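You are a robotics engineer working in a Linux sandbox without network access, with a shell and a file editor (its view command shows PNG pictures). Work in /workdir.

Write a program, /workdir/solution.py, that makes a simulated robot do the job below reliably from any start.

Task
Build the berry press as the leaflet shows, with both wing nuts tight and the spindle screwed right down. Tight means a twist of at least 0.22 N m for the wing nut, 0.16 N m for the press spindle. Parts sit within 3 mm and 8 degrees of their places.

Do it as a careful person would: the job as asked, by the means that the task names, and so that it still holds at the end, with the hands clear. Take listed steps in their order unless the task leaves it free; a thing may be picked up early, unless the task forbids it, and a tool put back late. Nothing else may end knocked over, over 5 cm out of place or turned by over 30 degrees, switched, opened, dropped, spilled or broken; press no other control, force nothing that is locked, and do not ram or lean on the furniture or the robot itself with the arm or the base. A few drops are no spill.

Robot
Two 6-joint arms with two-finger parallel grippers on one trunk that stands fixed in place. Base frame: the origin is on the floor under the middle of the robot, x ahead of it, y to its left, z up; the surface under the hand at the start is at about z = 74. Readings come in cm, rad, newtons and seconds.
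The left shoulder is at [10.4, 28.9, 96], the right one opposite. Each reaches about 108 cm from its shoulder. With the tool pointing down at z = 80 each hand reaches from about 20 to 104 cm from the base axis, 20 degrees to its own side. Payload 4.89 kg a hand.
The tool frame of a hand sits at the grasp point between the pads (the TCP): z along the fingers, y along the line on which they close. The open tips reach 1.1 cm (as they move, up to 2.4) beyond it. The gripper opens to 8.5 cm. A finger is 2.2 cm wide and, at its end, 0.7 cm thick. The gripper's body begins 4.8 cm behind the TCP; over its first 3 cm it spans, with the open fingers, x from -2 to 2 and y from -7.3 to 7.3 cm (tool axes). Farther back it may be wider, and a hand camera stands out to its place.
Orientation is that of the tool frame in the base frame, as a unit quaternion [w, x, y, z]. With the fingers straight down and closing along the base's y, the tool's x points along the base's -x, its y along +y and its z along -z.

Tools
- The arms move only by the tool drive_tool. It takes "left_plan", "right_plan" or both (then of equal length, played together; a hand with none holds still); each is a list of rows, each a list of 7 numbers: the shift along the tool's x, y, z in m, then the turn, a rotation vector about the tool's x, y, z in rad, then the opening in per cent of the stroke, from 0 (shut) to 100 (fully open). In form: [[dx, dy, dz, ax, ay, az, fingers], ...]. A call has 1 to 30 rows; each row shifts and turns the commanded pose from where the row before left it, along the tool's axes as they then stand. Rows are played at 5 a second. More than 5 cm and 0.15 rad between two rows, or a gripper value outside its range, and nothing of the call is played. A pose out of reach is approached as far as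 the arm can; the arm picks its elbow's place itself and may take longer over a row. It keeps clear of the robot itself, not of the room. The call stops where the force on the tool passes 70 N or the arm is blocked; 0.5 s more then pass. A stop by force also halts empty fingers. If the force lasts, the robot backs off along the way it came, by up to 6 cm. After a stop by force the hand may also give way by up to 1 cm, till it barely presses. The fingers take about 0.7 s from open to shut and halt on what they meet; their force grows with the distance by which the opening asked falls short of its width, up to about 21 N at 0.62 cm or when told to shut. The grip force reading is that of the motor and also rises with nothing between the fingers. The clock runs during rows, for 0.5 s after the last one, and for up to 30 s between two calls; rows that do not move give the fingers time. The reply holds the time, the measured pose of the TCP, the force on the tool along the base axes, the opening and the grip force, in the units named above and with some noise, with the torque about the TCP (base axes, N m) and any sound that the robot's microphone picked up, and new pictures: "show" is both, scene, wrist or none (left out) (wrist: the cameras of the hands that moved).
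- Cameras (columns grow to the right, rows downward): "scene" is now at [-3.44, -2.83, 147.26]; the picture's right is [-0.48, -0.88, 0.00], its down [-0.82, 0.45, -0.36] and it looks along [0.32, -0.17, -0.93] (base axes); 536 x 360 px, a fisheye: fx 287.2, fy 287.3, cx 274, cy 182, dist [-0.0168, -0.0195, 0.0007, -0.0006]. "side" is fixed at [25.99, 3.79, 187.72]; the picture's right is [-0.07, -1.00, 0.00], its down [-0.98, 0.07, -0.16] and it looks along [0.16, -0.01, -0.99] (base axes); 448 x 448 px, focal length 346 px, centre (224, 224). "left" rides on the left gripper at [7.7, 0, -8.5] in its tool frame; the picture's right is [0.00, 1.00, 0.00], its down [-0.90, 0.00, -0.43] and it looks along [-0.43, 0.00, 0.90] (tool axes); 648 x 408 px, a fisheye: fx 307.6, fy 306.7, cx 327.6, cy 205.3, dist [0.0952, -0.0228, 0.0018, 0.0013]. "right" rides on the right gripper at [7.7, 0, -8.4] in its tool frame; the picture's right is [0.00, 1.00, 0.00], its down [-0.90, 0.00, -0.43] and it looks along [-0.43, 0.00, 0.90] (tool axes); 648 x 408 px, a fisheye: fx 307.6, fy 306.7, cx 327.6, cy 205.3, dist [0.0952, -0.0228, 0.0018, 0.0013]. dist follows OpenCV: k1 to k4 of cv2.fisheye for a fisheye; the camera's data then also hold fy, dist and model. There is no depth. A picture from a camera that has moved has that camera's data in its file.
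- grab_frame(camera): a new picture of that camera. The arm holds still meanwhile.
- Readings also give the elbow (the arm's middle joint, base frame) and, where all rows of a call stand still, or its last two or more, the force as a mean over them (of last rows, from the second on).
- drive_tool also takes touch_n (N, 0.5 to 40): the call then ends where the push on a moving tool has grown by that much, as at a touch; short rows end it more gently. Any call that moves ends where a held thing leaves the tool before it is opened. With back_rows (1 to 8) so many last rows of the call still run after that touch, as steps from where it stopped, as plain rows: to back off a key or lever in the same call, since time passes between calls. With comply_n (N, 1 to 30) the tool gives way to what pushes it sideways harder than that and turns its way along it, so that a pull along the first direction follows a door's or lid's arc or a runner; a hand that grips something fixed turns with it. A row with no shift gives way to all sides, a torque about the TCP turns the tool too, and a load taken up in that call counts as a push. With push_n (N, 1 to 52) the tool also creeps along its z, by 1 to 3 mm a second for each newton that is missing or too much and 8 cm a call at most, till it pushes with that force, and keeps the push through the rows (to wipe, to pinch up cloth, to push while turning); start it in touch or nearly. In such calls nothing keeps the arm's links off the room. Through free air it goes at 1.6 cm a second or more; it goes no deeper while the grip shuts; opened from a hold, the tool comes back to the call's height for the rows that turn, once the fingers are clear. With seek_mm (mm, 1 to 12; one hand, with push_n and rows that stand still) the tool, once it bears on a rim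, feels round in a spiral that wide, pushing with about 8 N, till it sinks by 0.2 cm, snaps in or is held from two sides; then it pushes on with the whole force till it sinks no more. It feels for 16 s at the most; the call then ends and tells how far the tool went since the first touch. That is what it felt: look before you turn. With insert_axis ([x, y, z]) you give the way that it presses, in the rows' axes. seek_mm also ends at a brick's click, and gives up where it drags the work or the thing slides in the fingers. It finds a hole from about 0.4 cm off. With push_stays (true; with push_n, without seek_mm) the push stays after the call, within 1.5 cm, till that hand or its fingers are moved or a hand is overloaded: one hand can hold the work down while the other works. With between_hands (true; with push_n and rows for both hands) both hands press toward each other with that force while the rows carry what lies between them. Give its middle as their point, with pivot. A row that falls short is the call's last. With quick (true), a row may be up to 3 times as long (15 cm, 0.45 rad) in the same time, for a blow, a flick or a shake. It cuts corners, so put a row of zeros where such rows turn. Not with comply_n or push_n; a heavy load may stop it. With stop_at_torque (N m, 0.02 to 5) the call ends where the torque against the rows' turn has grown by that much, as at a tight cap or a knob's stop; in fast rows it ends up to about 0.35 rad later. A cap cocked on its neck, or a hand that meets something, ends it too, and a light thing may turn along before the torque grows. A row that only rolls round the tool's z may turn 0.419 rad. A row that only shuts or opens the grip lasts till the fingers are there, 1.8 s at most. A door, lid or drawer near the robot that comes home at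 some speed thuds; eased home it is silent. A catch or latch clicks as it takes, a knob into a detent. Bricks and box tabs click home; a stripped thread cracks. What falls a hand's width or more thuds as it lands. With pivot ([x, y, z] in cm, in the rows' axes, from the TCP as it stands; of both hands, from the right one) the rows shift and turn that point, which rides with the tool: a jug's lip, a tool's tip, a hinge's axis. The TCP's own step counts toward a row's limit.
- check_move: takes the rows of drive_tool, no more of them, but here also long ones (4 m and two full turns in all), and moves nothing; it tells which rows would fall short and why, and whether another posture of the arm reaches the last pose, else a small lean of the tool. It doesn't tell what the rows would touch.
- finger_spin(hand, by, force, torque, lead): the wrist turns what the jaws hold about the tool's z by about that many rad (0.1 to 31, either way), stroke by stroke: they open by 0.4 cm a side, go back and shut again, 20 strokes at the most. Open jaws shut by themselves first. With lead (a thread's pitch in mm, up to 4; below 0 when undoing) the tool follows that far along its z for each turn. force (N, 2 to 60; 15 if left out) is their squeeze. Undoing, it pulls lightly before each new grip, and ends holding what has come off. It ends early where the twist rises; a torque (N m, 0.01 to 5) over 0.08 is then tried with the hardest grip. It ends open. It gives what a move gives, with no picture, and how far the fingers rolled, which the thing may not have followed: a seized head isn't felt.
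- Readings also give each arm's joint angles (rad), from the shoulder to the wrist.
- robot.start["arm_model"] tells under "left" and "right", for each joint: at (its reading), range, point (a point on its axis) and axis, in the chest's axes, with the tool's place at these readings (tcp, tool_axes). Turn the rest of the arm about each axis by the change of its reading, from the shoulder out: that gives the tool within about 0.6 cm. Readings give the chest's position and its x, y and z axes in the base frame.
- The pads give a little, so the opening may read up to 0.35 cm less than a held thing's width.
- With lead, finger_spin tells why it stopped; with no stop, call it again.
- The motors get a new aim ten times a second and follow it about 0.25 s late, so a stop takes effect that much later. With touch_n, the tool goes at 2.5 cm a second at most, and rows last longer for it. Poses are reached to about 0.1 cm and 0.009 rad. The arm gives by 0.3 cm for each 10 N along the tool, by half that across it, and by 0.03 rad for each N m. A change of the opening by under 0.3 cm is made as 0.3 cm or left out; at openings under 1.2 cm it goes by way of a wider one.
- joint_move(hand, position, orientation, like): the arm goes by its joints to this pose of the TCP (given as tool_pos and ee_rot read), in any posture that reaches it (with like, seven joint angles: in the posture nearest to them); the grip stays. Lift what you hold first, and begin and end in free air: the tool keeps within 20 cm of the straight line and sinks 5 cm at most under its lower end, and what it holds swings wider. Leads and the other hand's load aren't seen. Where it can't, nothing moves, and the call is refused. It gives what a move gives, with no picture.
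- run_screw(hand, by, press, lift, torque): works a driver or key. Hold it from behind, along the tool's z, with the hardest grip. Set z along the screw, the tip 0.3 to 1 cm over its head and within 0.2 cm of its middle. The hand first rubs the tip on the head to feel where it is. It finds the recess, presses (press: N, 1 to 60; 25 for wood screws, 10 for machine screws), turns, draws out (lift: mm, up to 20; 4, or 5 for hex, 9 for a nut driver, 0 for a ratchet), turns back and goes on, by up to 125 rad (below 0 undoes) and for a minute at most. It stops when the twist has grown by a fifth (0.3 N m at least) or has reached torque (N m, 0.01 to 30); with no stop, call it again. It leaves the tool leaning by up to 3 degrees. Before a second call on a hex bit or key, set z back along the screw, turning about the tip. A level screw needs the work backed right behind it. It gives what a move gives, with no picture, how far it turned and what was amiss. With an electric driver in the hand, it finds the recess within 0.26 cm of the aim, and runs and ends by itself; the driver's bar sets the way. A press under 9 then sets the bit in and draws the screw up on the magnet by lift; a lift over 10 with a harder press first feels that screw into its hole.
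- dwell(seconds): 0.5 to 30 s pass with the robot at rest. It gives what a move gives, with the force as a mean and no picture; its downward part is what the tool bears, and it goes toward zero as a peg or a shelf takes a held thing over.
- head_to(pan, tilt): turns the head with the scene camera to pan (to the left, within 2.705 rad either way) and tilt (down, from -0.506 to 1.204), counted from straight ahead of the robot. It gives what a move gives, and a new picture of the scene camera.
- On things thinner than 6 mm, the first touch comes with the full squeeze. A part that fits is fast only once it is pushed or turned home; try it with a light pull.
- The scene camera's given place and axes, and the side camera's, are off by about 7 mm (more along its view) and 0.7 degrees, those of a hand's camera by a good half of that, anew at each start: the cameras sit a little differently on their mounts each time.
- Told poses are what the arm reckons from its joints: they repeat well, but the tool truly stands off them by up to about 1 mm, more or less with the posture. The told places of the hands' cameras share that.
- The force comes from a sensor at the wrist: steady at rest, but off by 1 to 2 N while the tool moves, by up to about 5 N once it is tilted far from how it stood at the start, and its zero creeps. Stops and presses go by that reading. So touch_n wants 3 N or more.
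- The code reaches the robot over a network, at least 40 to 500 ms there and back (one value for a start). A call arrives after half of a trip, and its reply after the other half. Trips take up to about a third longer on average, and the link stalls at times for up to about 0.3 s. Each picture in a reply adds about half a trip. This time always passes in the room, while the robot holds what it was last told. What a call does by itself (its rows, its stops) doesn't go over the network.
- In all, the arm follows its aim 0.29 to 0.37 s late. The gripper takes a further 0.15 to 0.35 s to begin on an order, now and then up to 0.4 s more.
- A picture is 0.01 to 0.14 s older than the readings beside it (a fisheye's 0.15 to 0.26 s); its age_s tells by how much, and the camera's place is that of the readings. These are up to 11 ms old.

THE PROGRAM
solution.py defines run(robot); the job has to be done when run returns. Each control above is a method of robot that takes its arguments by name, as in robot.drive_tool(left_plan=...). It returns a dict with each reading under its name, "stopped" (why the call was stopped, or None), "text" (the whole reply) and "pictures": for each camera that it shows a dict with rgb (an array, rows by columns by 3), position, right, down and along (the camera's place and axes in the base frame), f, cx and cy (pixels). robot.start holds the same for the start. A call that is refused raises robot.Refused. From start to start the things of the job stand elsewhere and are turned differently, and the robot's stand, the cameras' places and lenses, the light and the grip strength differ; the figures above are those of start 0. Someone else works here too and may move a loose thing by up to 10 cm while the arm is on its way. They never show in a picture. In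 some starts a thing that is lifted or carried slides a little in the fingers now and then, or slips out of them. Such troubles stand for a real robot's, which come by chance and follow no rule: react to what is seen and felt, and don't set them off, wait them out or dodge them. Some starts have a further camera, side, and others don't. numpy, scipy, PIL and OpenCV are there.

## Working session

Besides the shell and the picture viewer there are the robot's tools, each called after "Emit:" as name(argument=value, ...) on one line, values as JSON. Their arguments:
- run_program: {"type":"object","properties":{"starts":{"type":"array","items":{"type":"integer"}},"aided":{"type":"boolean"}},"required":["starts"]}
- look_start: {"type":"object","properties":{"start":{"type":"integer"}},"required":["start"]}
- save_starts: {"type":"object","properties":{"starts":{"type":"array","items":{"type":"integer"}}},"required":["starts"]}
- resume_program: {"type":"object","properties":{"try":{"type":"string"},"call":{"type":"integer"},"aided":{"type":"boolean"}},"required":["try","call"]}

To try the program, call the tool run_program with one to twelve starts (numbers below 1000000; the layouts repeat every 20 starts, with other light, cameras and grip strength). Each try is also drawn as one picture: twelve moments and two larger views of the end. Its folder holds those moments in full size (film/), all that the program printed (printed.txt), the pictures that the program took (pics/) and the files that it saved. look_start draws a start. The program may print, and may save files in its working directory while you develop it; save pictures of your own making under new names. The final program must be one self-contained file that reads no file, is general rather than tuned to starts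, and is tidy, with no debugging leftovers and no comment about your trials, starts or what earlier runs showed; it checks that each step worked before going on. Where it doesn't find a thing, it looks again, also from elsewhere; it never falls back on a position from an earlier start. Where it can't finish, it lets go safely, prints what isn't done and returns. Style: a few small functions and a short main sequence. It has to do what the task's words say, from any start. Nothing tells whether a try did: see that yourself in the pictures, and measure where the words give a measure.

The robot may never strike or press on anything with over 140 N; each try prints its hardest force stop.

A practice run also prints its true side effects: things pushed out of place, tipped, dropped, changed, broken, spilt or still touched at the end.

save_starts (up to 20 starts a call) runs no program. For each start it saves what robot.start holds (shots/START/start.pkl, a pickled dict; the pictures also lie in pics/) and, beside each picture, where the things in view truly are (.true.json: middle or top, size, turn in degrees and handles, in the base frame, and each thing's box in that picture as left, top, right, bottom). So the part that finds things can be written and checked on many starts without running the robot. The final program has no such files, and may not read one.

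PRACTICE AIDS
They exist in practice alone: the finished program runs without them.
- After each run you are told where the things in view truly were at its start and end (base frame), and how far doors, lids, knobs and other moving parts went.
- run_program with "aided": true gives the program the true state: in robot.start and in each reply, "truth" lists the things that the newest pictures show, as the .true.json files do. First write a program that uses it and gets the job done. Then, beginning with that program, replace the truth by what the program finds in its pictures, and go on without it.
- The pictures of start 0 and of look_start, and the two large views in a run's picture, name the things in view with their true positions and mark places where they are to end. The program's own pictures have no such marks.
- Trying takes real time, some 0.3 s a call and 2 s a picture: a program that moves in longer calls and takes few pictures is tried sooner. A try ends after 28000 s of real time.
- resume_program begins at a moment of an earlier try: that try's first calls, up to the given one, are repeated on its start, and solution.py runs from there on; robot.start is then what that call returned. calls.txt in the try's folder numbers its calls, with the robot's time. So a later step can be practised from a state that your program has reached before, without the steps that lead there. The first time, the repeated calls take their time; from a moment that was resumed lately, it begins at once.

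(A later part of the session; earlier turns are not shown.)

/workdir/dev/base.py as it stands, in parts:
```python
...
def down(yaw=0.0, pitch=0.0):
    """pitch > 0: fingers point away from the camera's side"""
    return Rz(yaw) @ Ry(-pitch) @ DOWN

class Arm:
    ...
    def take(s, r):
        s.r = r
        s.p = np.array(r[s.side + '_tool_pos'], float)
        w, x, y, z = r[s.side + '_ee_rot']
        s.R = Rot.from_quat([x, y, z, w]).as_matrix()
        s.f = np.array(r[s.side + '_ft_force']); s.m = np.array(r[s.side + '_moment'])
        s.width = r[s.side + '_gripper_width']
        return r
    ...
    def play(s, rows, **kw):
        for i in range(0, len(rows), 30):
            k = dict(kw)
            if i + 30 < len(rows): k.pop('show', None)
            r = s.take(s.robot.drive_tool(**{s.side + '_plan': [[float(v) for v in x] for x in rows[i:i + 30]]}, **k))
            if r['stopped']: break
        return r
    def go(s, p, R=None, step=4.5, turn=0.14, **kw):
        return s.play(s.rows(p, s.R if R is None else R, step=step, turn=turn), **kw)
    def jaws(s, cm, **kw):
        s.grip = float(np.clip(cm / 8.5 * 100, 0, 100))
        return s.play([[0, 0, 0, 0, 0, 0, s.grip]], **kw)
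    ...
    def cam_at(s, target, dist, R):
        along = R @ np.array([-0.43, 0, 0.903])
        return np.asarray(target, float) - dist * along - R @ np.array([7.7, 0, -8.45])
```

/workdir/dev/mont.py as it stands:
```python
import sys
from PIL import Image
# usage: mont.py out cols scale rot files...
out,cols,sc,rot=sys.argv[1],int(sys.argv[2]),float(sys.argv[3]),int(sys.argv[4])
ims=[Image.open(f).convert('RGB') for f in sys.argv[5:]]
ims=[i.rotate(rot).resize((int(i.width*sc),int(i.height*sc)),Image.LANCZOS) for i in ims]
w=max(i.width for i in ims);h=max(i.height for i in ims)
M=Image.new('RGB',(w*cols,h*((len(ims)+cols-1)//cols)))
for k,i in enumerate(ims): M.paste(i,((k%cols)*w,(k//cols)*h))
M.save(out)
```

View /workdir/dev/a.png

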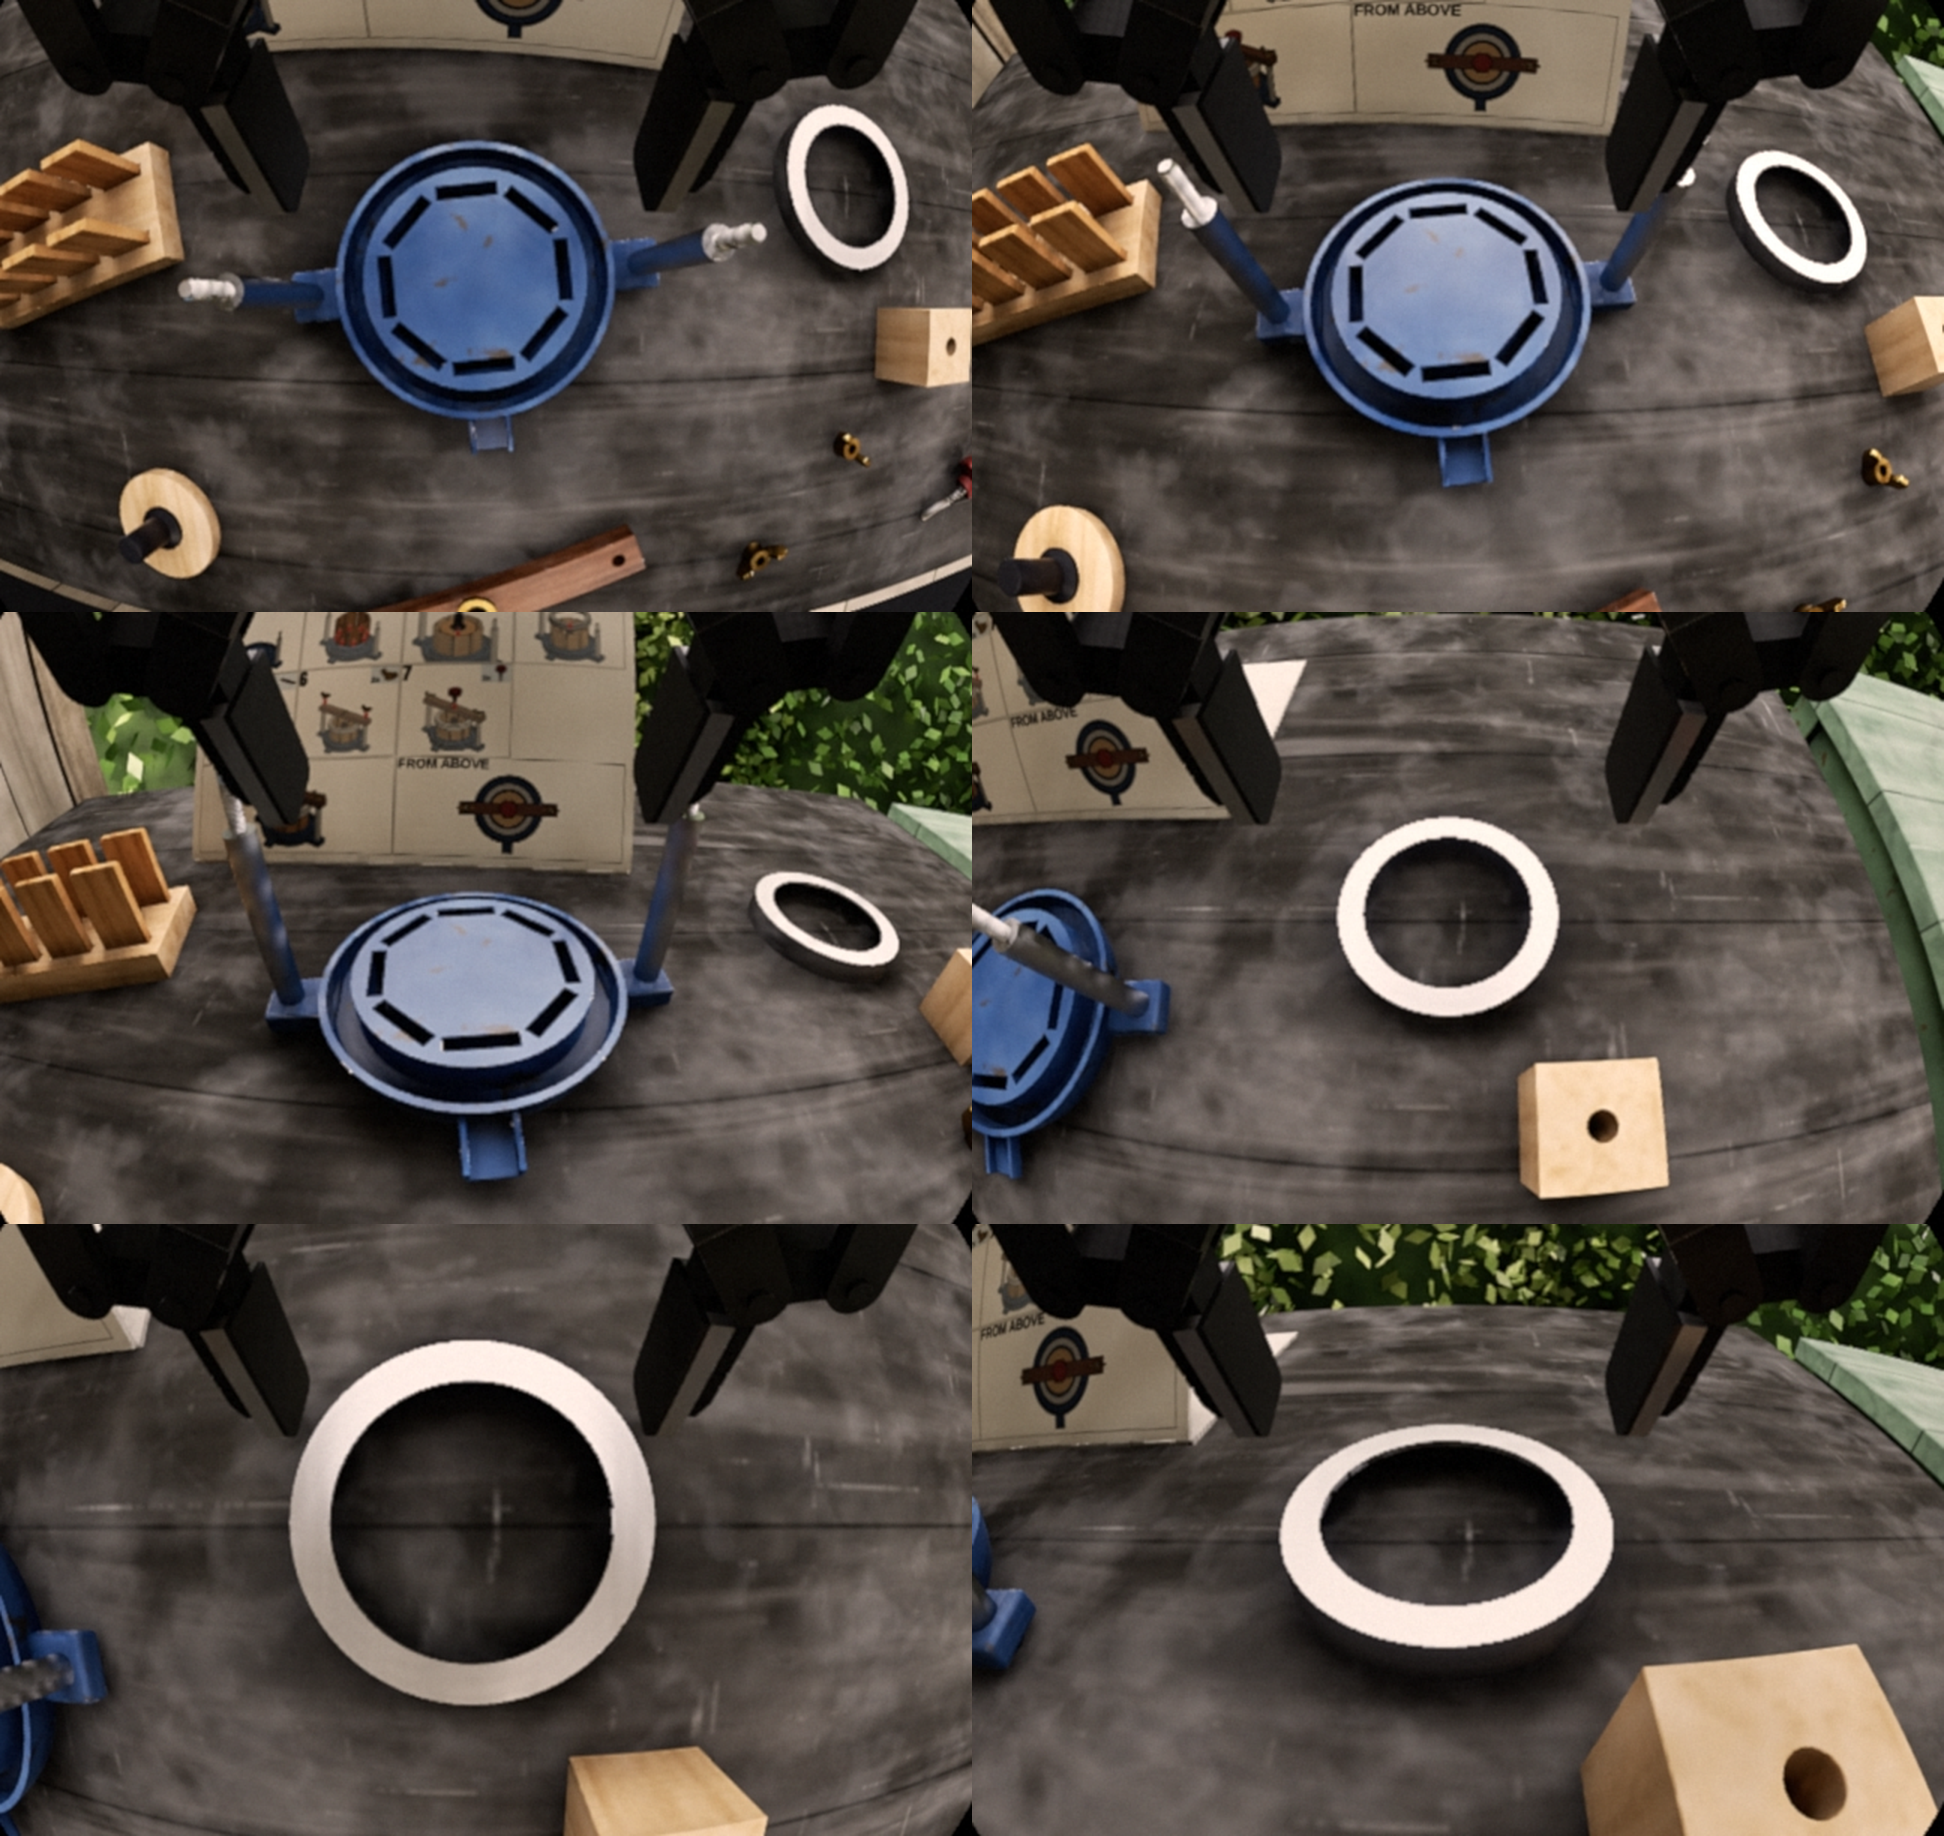

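View /workdir/dev/b.png

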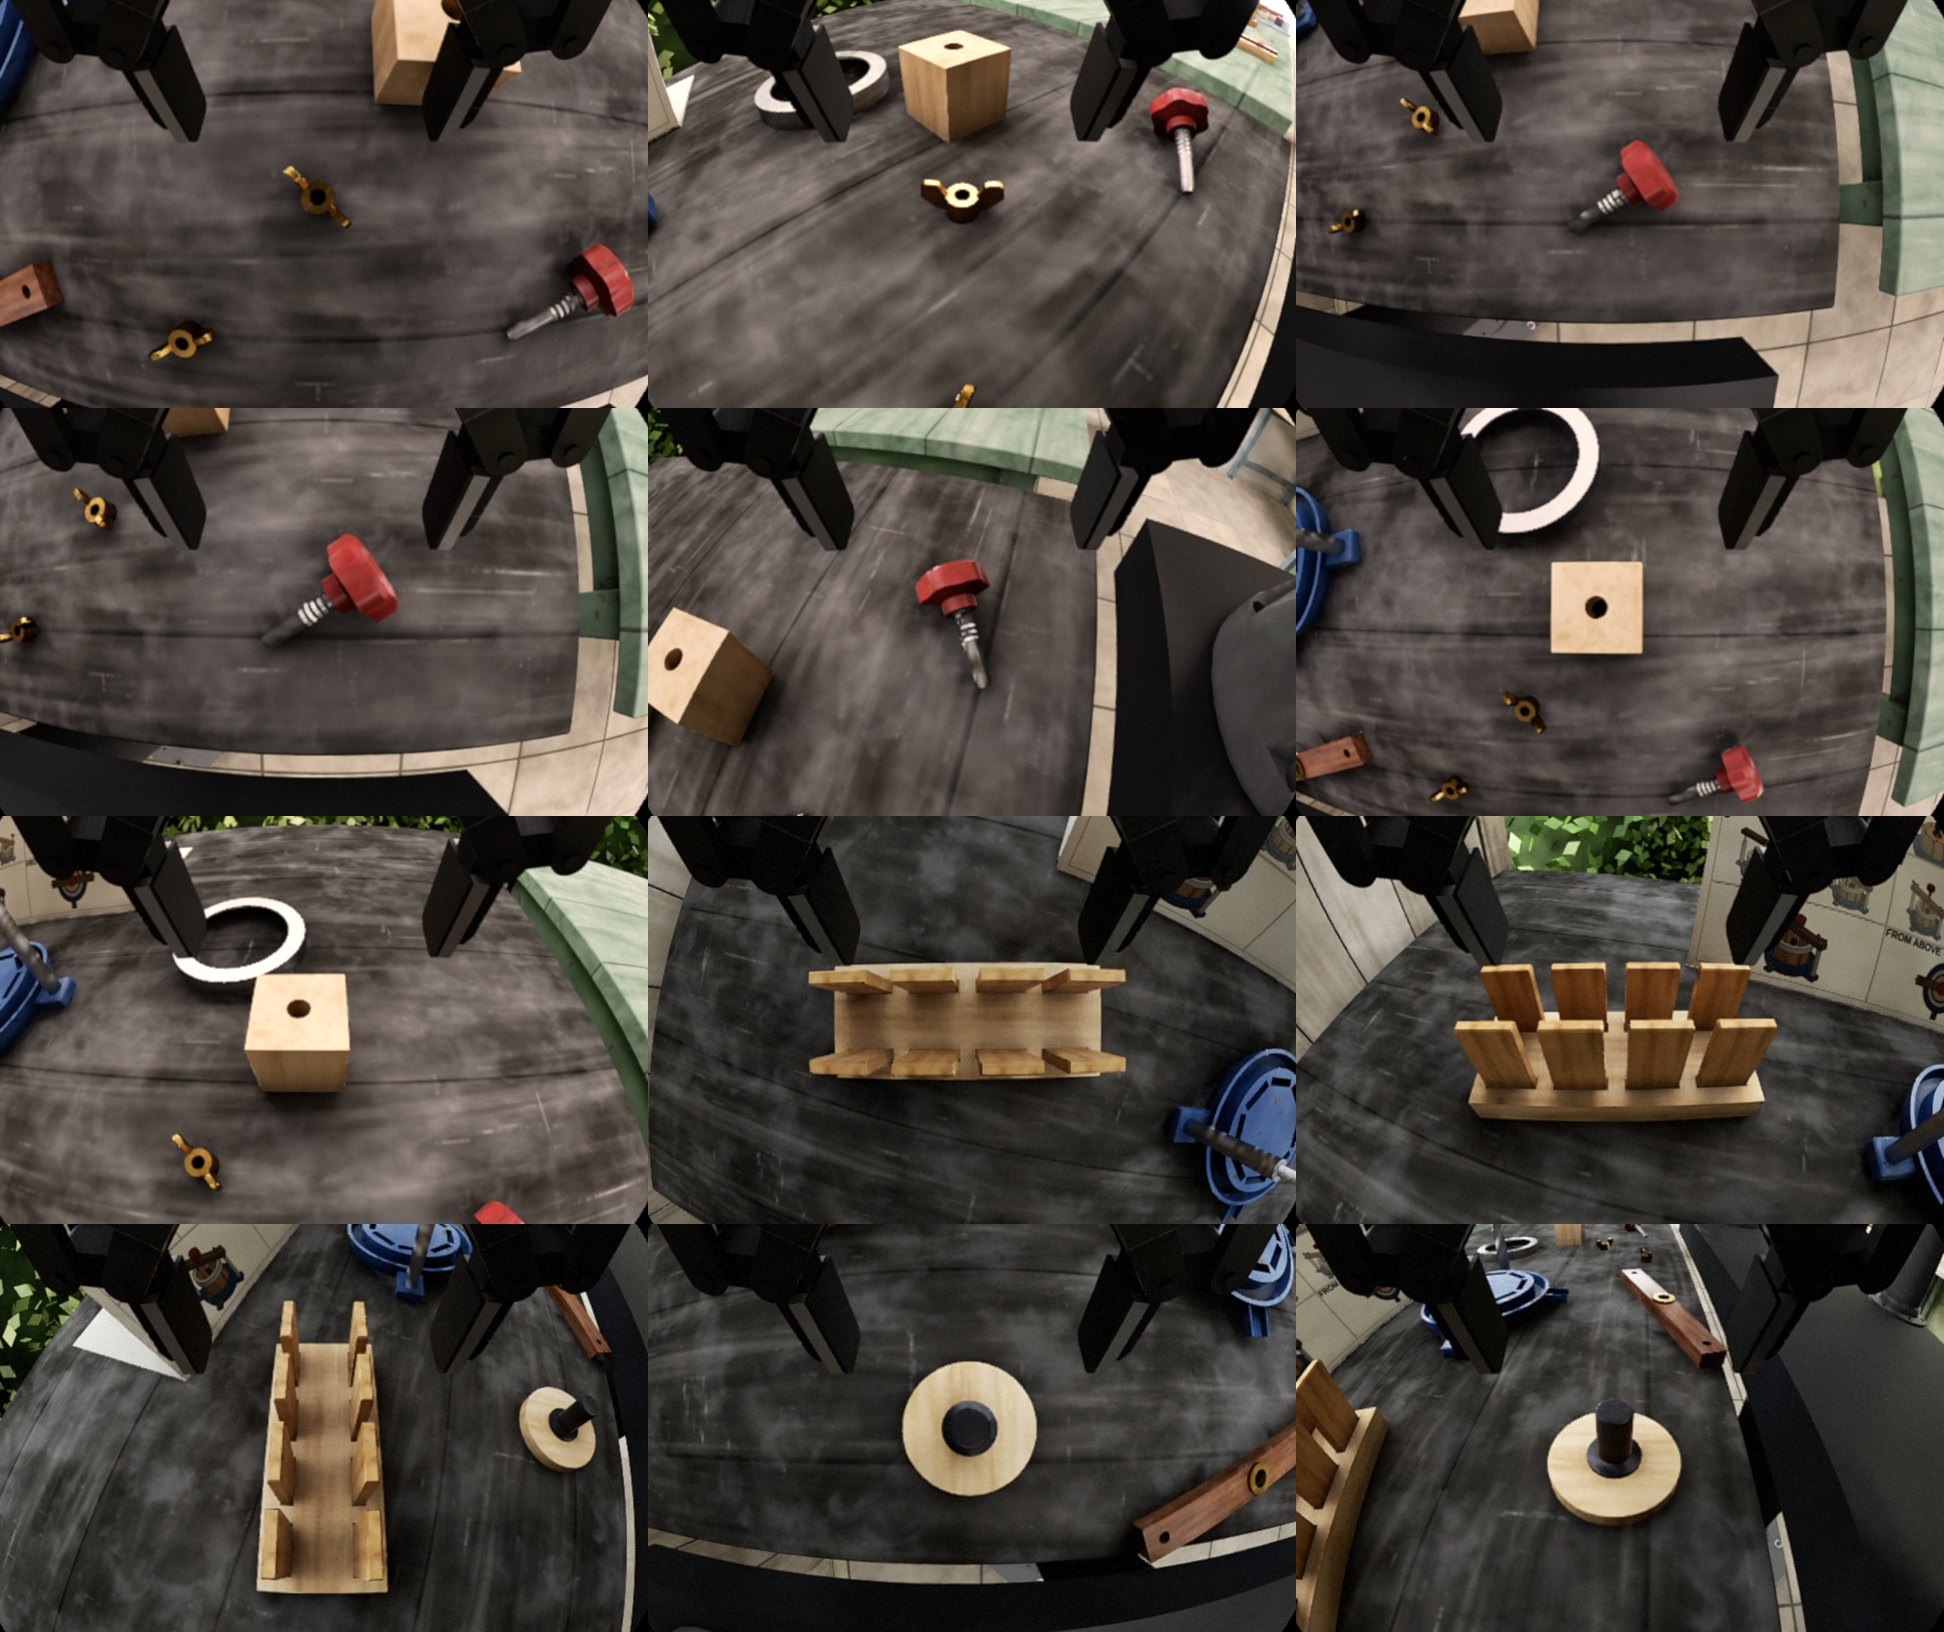

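```bash
cd /workdir; cat > dev/e2.py <<'E'
def run(robot):
    L, R = Arm(robot, 'left'), Arm(robot, 'right')
    log = []
    def shot(a, tag):
        r = robot.grab_frame(camera=a.side)
        pic = r['pictures'][a.side]
        log.append(dict(tag=tag, side=a.side, pic=pic, r={k: v for k, v in a.r.items() if k != 'pictures'}, keys=list(r)))
        return pic
    c = np.array([45.4, -1.0, 0])
    R.go([45, -40, 102], down())
    L.go([45.4, -1, 100], down())
    L.go([45.4, -1, 93])
    print('zero rows')
    for i in range(3):
        L.play([[0, 0, 0, 0, 0, 0, 100]]); print(L.p, L.f, L.r['time_s'])
    print('small x')
    for d in [0.0002] * 5 + [-0.0002] * 5 + [0.001, -0.001, 0.01, -0.01, 0.04, -0.04]:
        L.play([[d, 0, 0, 0, 0, 0, 100]]); print(d, L.p, L.f, L.r['time_s'])
    print('small y')
    for d in [0.0002] * 5 + [-0.0002] * 5 + [0.001, -0.001, 0.01, -0.01, 0.04, -0.04]:
        L.play([[0, d, 0, 0, 0, 0, 100]]); print(d, L.p, L.f, L.r['time_s'])
    print('z')
    for d in [-0.04, 0, 0.04, 0, -0.001, 0.001]:
        L.play([[0, 0, d, 0, 0, 0, 100]]); print(d, L.p, L.f, L.r['time_s'])
    for a, yaws in ((L, [-3.3, -2.5, -1.6, -0.8, 0, 0.8, 1.6]), (R, [-1.6, -0.8, 0, 0.8, 1.6, 2.5, 3.3])):
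        a.go([45.4, -1, 100], down()); a.go([45.4, -1, 92])
        a.go(a.p, down(yaws[0] / 2))
        for y in yaws:
            a.go([45.4, -1, 92], down(y)); shot(a, 'pan'); print(y, a.p, a.r[a.side + '_joint angles'])
        a.go([45.4, -1, 92], down(yaws[-1] / 2))
        a.go([45.4, -1, 92], down(0))
        for p in ([45.4, -1, 86], [41, -1, 88], [47, 2, 92], [40, -6, 94], [40, 6, 94], [40, -1, 104]):
            a.go(p, down()); shot(a, 'pan')
        for yaw, pit in ((0, -0.44), (1, -0.44), (-1, -0.44), (0, 0.4)):
            O = down(yaw, pit); a.go(a.cam_at([45.4, -1, 78], 26, O), O); shot(a, 'pan')
        a.go([45.4, -1, 93], down())
        a.jaws(0); shot(a, 'pan')
        a.go([45.4, -1, 83]); shot(a, 'closed')
        r = a.go([45.4, -1, 77], step=0.2, touch_n=4); print('touch pan', a.p, a.f, r['stopped'])
        r = a.take(robot.dwell(seconds=0.5)); print(a.p, a.f)
        a.play([[0, 0, 0, 0, 0, 0, 0]]); print(a.p, a.f)
        for i in range(4):
            a.play([[0, 0, -0.0005, 0, 0, 0, 0]]); print(a.p, a.f)
        a.go([45.4, -1, 100]); a.jaws(8.5)
        a.go([45, 40 if a is L else -40, 102], down())
    # the left gripper from the side
    L.go([45, 15, 100], down(-np.pi / 2))
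    O = down(np.pi / 2, 1.12)
    R.go([45, -15, 104], down(np.pi / 2))
    R.go(R.cam_at([45, 15, 104], 24, O), O)
    for w in (8.5, 4.0, 2.0, 0.8):
        L.jaws(w); print('w', w, L.width, L.p, L.r['time_s']); shot(R, 'grip%.1f' % w)
    L.go([45, 15, 100], down(0)); shot(R, 'gripside')
    pickle.dump(log, open('log.pkl', 'wb'))
E
cat dev/base.py dev/e2.py > solution.py
```

```text
(no output)
```

Emit:
run_program(starts=[0], aided=true)

```text
start 0: the program ran to its end; ended at 213 s after 165 calls; force stops 0; side effects: none; picture: runs/003_start0/film.png
truly, at the start (base frame, cm): press pan middle [45.4, -1.0, 81.6], turned -84.0 degrees; pressing plate middle [28.0, 23.0, 76.8], turned -179.0 degrees; oak stave middle [45.5, 38.2, 78.6], turned -75.0 degrees; oak stave middle [46.8, 33.4, 78.6], turned -75.0 degrees; oak stave middle [48.1, 28.6, 78.6], turned -75.0 degrees; oak stave middle [49.4, 23.7, 78.6], turned -75.0 degrees; oak stave middle [50.5, 39.6, 78.6], turned -75.0 degrees; oak stave middle [51.8, 34.7, 78.6], turned -75.0 degrees; oak stave middle [53.1, 29.9, 78.6], turned -75.0 degrees; oak stave middle [54.4, 25.1, 78.6], turned -75.0 degrees; steel hoop middle [54.2, -29.4, 74.9], turned -101.0 degrees; press beam middle [23.7, -1.0, 75.1], turned 112.0 degrees; wing nut middle [25.6, -22.4, 75.1], turned -66.0 degrees; wing nut middle [33.9, -30.0, 75.1], turned -133.0 degrees; press spindle middle [27.4, -44.9, 75.6], turned -175.0 degrees; press leaflet middle [73.0, 6.0, 87.3], turned -94.0 degrees
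truly, at the end (base frame, cm): press pan middle [45.4, -1.0, 81.6], turned -84.0 degrees; pressing plate middle [28.0, 23.0, 76.8], turned -179.0 degrees; oak stave middle [45.5, 38.2, 78.6], turned -75.0 degrees; oak stave middle [46.8, 33.4, 78.6], turned -75.0 degrees; oak stave middle [48.1, 28.6, 78.6], turned -75.0 degrees; oak stave middle [49.4, 23.7, 78.6], turned -75.0 degrees; oak stave middle [50.5, 39.6, 78.6], turned -75.0 degrees; oak stave middle [51.8, 34.7, 78.6], turned -75.0 degrees; oak stave middle [53.1, 29.9, 78.6], turned -75.0 degrees; oak stave middle [54.4, 25.1, 78.6], turned -75.0 degrees; steel hoop middle [54.2, -29.4, 74.9], turned -101.0 degrees; press beam middle [23.7, -1.0, 75.1], turned 112.0 degrees; wing nut middle [25.6, -22.4, 75.1], turned -66.0 degrees; wing nut middle [33.9, -30.0, 75.1], turned -133.0 degrees; press spindle middle [27.4, -44.9, 75.6], turned -175.0 degrees; stave rack middle [49.9, 31.6, 75.2], turned -75.0 degrees
0.01 [4.545e+01 2.000e-02 9.296e+01] [-0.5  0.   0.1] 39.7
-0.01 [45.42 -0.98 92.99] [-0.6  0.3  0.5] 40.7
0.04 [45.49  3.04 92.95] [-0.4  0.1  0.5] 41.7
-0.04 [45.45 -1.   92.98] [-0.4  0.1  0.3] 42.8
z
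-0.04 [45.39 -0.98 97.01] [-0.3  0.2  0.1] 43.8
0 [45.4  -0.99 97.  ] [-0.6 -0.1 -0.1] 44.8
0.04 [45.46 -1.03 92.98] [-0.7  0.2  0.1] 46.0
0 [45.46 -1.03 93.  ] [-0.7  0.   0.2] 47.0
-0.001 [45.45 -0.99 93.11] [-0.6 -0.2  0.1] 48.0
0.001 [45.44 -1.01 93.02] [-0.5 -0.2  0.2] 49.0
-3.3 [45.44 -0.93 92.05] [0.595, 0.312, 0.0, 1.799, 2.115, 1.569, -2.707]
-2.5 [45.38 -1.02 92.04] [0.599, 0.314, 0.0, 1.799, 2.115, 1.571, -1.899]
-1.6 [45.41 -1.03 91.91] [0.599, 0.316, 0.0, 1.799, 2.117, 1.574, -0.995]
-0.8 [45.36 -1.04 92.  ] [0.597, 0.318, 0.0, 1.794, 2.105, 1.571, -0.204]
0 [45.38 -0.99 92.03] [0.597, 0.314, 0.0, 1.799, 2.115, 1.571, 0.597]
0.8 [45.39 -0.99 91.96] [0.597, 0.316, 0.0, 1.799, 2.115, 1.573, 1.4]
1.6 [45.39 -0.99 92.03] [0.597, 0.316, 0.0, 1.796, 2.11, 1.573, 2.199]
touch pan [45.39 -1.04 79.81] [-0.5  0.   0.8] stopped in row 19 (left hand): the force on the tool changed by as much as was asked; the commanded pose now lies on the row's line, as far along as the tool got
[45.38 -1.04 79.81] [-0.7 -0.2  0.5]
[45.39 -1.04 79.82] [-0.7 -0.2  0.5]
[45.39 -1.04 79.81] [-0.7 -0.2  0.6]
[45.44 -0.97 79.89] [-0.5 -0.3  0.4]
[45.44 -0.98 79.89] [-0.3 -0.3  0.4]
[45.44 -0.96 80.  ] [-0.3 -0.2  0.5]
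-1.6 [45.4  -0.97 91.98] [0.569, 0.284, 0.0, 1.84, 2.124, 1.574, 2.173]
-0.8 [45.35 -1.04 91.97] [0.569, 0.283, 0.0, 1.843, 2.129, 1.574, 1.368]
0 [45.38 -0.99 91.99] [0.567, 0.283, 0.0, 1.841, 2.128, 1.569, 0.569]
0.8 [45.4  -0.99 91.99] [0.567, 0.284, 0.0, 1.84, 2.126, 1.567, -0.236]
1.6 [45.4  -0.97 92.  ] [0.569, 0.286, 0.0, 1.836, 2.119, 1.574, -1.033]
2.5 [45.4  -0.97 91.99] [0.571, 0.286, 0.0, 1.838, 2.122, 1.576, -1.932]
3.3 [45.35 -0.99 91.94] [0.565, 0.283, 0.0, 1.843, 2.129, 1.566, -2.735]
touch pan [45.36 -1.09 79.82] [0.1 1.1 0.3] stopped in row 18 (right hand): the force on the tool changed by as much as was asked; the commanded pose now lies on the row's line, as far along as the tool got
[45.36 -1.09 79.83] [0.  0.8 0.1]
[45.36 -1.09 79.83] [ 0.   0.6 -0.1]
[45.36 -1.09 79.83] [-0.3  0.8  0.2]
[45.39 -1.06 79.92] [-0.2  0.4  0.1]
[45.39 -1.06 79.93] [-0.1  0.4  0.3]
[45.36 -1.09 80.02] [-0.1  0.4  0.1]
w 8.5 8.52 [45.01 14.96 99.88] 204.0
w 4.0 4.0 [45.01 14.97 99.89] 206.2
w 2.0 2.0 [45.01 14.97 99.88] 207.9
w 0.8 0.76 [45.01 14.97 99.88] 209.6
```

```bash
cd /workdir; D=$(ls -d runs/* | tail -1); ls $D; cat $D/printed.txt
```

```text
calls.txt
film
film.png
log.pkl
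pics
printed.txt
solution.py
zero rows
[45.42 -0.96 93.05] [0.  0.  0.1] 7.8
[45.42 -0.96 93.05] [-0.1 -0.1  0.2] 8.8
[45.42 -0.96 93.05] [0.  0.  0.3] 9.8
small x
0.0002 [45.42 -0.96 93.05] [0.1 0.1 0.3] 10.8
0.0002 [45.42 -0.96 93.05] [0.1 0.  0.1] 11.9
0.0002 [45.42 -0.96 93.05] [0.1 0.1 0.4] 13.0
0.0002 [45.42 -0.96 93.05] [-0.2 -0.1  0.2] 14.0
0.0002 [45.36 -1.03 93.04] [-0.3  0.   0. ] 15.1
-0.0002 [45.36 -1.02 93.04] [-0.4  0.  -0.2] 16.1
-0.0002 [45.36 -1.02 93.04] [-0.4 -0.1  0. ] 17.1
-0.0002 [45.36 -1.03 93.04] [-0.6  0.1  0.1] 18.2
-0.0002 [45.43 -0.92 93.04] [-0.5 -0.2  0.1] 19.2
-0.0002 [45.43 -0.92 93.04] [-0.3 -0.5 -0.1] 20.2
0.001 [45.37 -1.04 93.03] [-0.4  0.   0. ] 21.2
-0.001 [45.44 -0.94 93.04] [0.2 0.1 0.4] 22.2
0.01 [44.38 -0.99 93.  ] [-0.3 -0.4  0.1] 23.3
-0.01 [45.39 -0.92 93.03] [-0.6 -0.2  0.2] 24.3
0.04 [41.4  -0.98 93.  ] [-0.6 -0.3  0. ] 25.3
-0.04 [45.42 -0.98 93.01] [-0.5  0.4 -0.4] 26.3
small y
0.0002 [45.43 -0.96 92.98] [-0.7  0.2  0. ] 27.4
0.0002 [45.43 -0.96 92.98] [-0.4 -0.1  0.2] 28.4
0.0002 [45.43 -0.96 92.98] [-0.6  0.1  0. ] 29.4
0.0002 [45.49 -0.9  92.97] [-0.7  0.2  0.5] 30.4
0.0002 [45.49 -0.9  92.97] [-0.8  0.2  0.3] 31.5
-0.0002 [45.49 -0.9  92.97] [-0.8  0.5  0.3] 32.5
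-0.0002 [45.49 -0.9  92.97] [-0.5  0.1  0.6] 33.5
-0.0002 [45.41 -0.98 92.95] [-0.6  0.3  0.2] 34.5
-0.0002 [45.41 -0.97 92.95] [-0.5  0.   0.5] 35.6
-0.0002 [45.41 -0.97 92.95] [-0.6  0.3  0.4] 36.6
0.001 [45.47 -0.88 92.98] [-0.3  0.   0.1] 37.6
-0.001 [45.41 -0.98 92.99] [-0.4 -0.1  0.5] 38.7
0.01 [4.545e+01 2.000e-02 9.296e+01] [-0.5  0.   0.1] 39.7
-0.01 [45.42 -0.98 92.99] [-0.6  0.3  0.5] 40.7
0.04 [45.49  3.04 92.95] [-0.4  0.1  0.5] 41.7
-0.04 [45.45 -1.   92.98] [-0.4  0.1  0.3] 42.8
z
-0.04 [45.39 -0.98 97.01] [-0.3  0.2  0.1] 43.8
0 [45.4  -0.99 97.  ] [-0.6 -0.1 -0.1] 44.8
0.04 [45.46 -1.03 92.98] [-0.7  0.2  0.1] 46.0
0 [45.46 -1.03 93.  ] [-0.7  0.   0.2] 47.0
-0.001 [45.45 -0.99 93.11] [-0.6 -0.2  0.1] 48.0
0.001 [45.44 -1.01 93.02] [-0.5 -0.2  0.2] 49.0
-3.3 [45.44 -0.93 92.05] [0.595, 0.312, 0.0, 1.799, 2.115, 1.569, -2.707]
-2.5 [45.38 -1.02 92.04] [0.599, 0.314, 0.0, 1.799, 2.115, 1.571, -1.899]
-1.6 [45.41 -1.03 91.91] [0.599, 0.316, 0.0, 1.799, 2.117, 1.574, -0.995]
-0.8 [45.36 -1.04 92.  ] [0.597, 0.318, 0.0, 1.794, 2.105, 1.571, -0.204]
0 [45.38 -0.99 92.03] [0.597, 0.314, 0.0, 1.799, 2.115, 1.571, 0.597]
0.8 [45.39 -0.99 91.96] [0.597, 0.316, 0.0, 1.799, 2.115, 1.573, 1.4]
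1.6 [45.39 -0.99 92.03] [0.597, 0.316, 0.0, 1.796, 2.11, 1.573, 2.199]
touch pan [45.39 -1.04 79.81] [-0.5  0.   0.8] stopped in row 19 (left hand): the force on the tool changed by as much as was asked; the commanded pose now lies on the row's line, as far along as the tool got
[45.38 -1.04 79.81] [-0.7 -0.2  0.5]
[45.39 -1.04 79.82] [-0.7 -0.2  0.5]
[45.39 -1.04 79.81] [-0.7 -0.2  0.6]
[45.44 -0.97 79.89] [-0.5 -0.3  0.4]
[45.44 -0.98 79.89] [-0.3 -0.3  0.4]
[45.44 -0.96 80.  ] [-0.3 -0.2  0.5]
-1.6 [45.4  -0.97 91.98] [0.569, 0.284, 0.0, 1.84, 2.124, 1.574, 2.173]
-0.8 [45.35 -1.04 91.97] [0.569, 0.283, 0.0, 1.843, 2.129, 1.574, 1.368]
0 [45.38 -0.99 91.99] [0.567, 0.283, 0.0, 1.841, 2.128, 1.569, 0.569]
0.8 [45.4  -0.99 91.99] [0.567, 0.284, 0.0, 1.84, 2.126, 1.567, -0.236]
1.6 [45.4  -0.97 92.  ] [0.569, 0.286, 0.0, 1.836, 2.119, 1.574, -1.033]
2.5 [45.4  -0.97 91.99] [0.571, 0.286, 0.0, 1.838, 2.122, 1.576, -1.932]
3.3 [45.35 -0.99 91.94] [0.565, 0.283, 0.0, 1.843, 2.129, 1.566, -2.735]
touch pan [45.36 -1.09 79.82] [0.1 1.1 0.3] stopped in row 18 (right hand): the force on the tool changed by as much as was asked; the commanded pose now lies on the row's line, as far along as the tool got
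[45.36 -1.09 79.83] [0.  0.8 0.1]
[45.36 -1.09 79.83] [ 0.   0.6 -0.1]
[45.36 -1.09 79.83] [-0.3  0.8  0.2]
[45.39 -1.06 79.92] [-0.2  0.4  0.1]
[45.39 -1.06 79.93] [-0.1  0.4  0.3]
[45.36 -1.09 80.02] [-0.1  0.4  0.1]
w 8.5 8.52 [45.01 14.96 99.88] 204.0
w 4.0 4.0 [45.01 14.97 99.89] 206.2
w 2.0 2.0 [45.01 14.97 99.88] 207.9
w 0.8 0.76 [45.01 14.97 99.88] 209.6
```

```bash
cd /workdir; F=($(ls runs/003_start0/pics/*.png | grep -v 000_)); n=${#F[@]}; python3 dev/mont.py dev/a.png 3 1 180 ${F[@]:$((n-5)):5} ${F[17]} ${F[18]} ${F[7]} ${F[0]}
```

```text
(no output)
```

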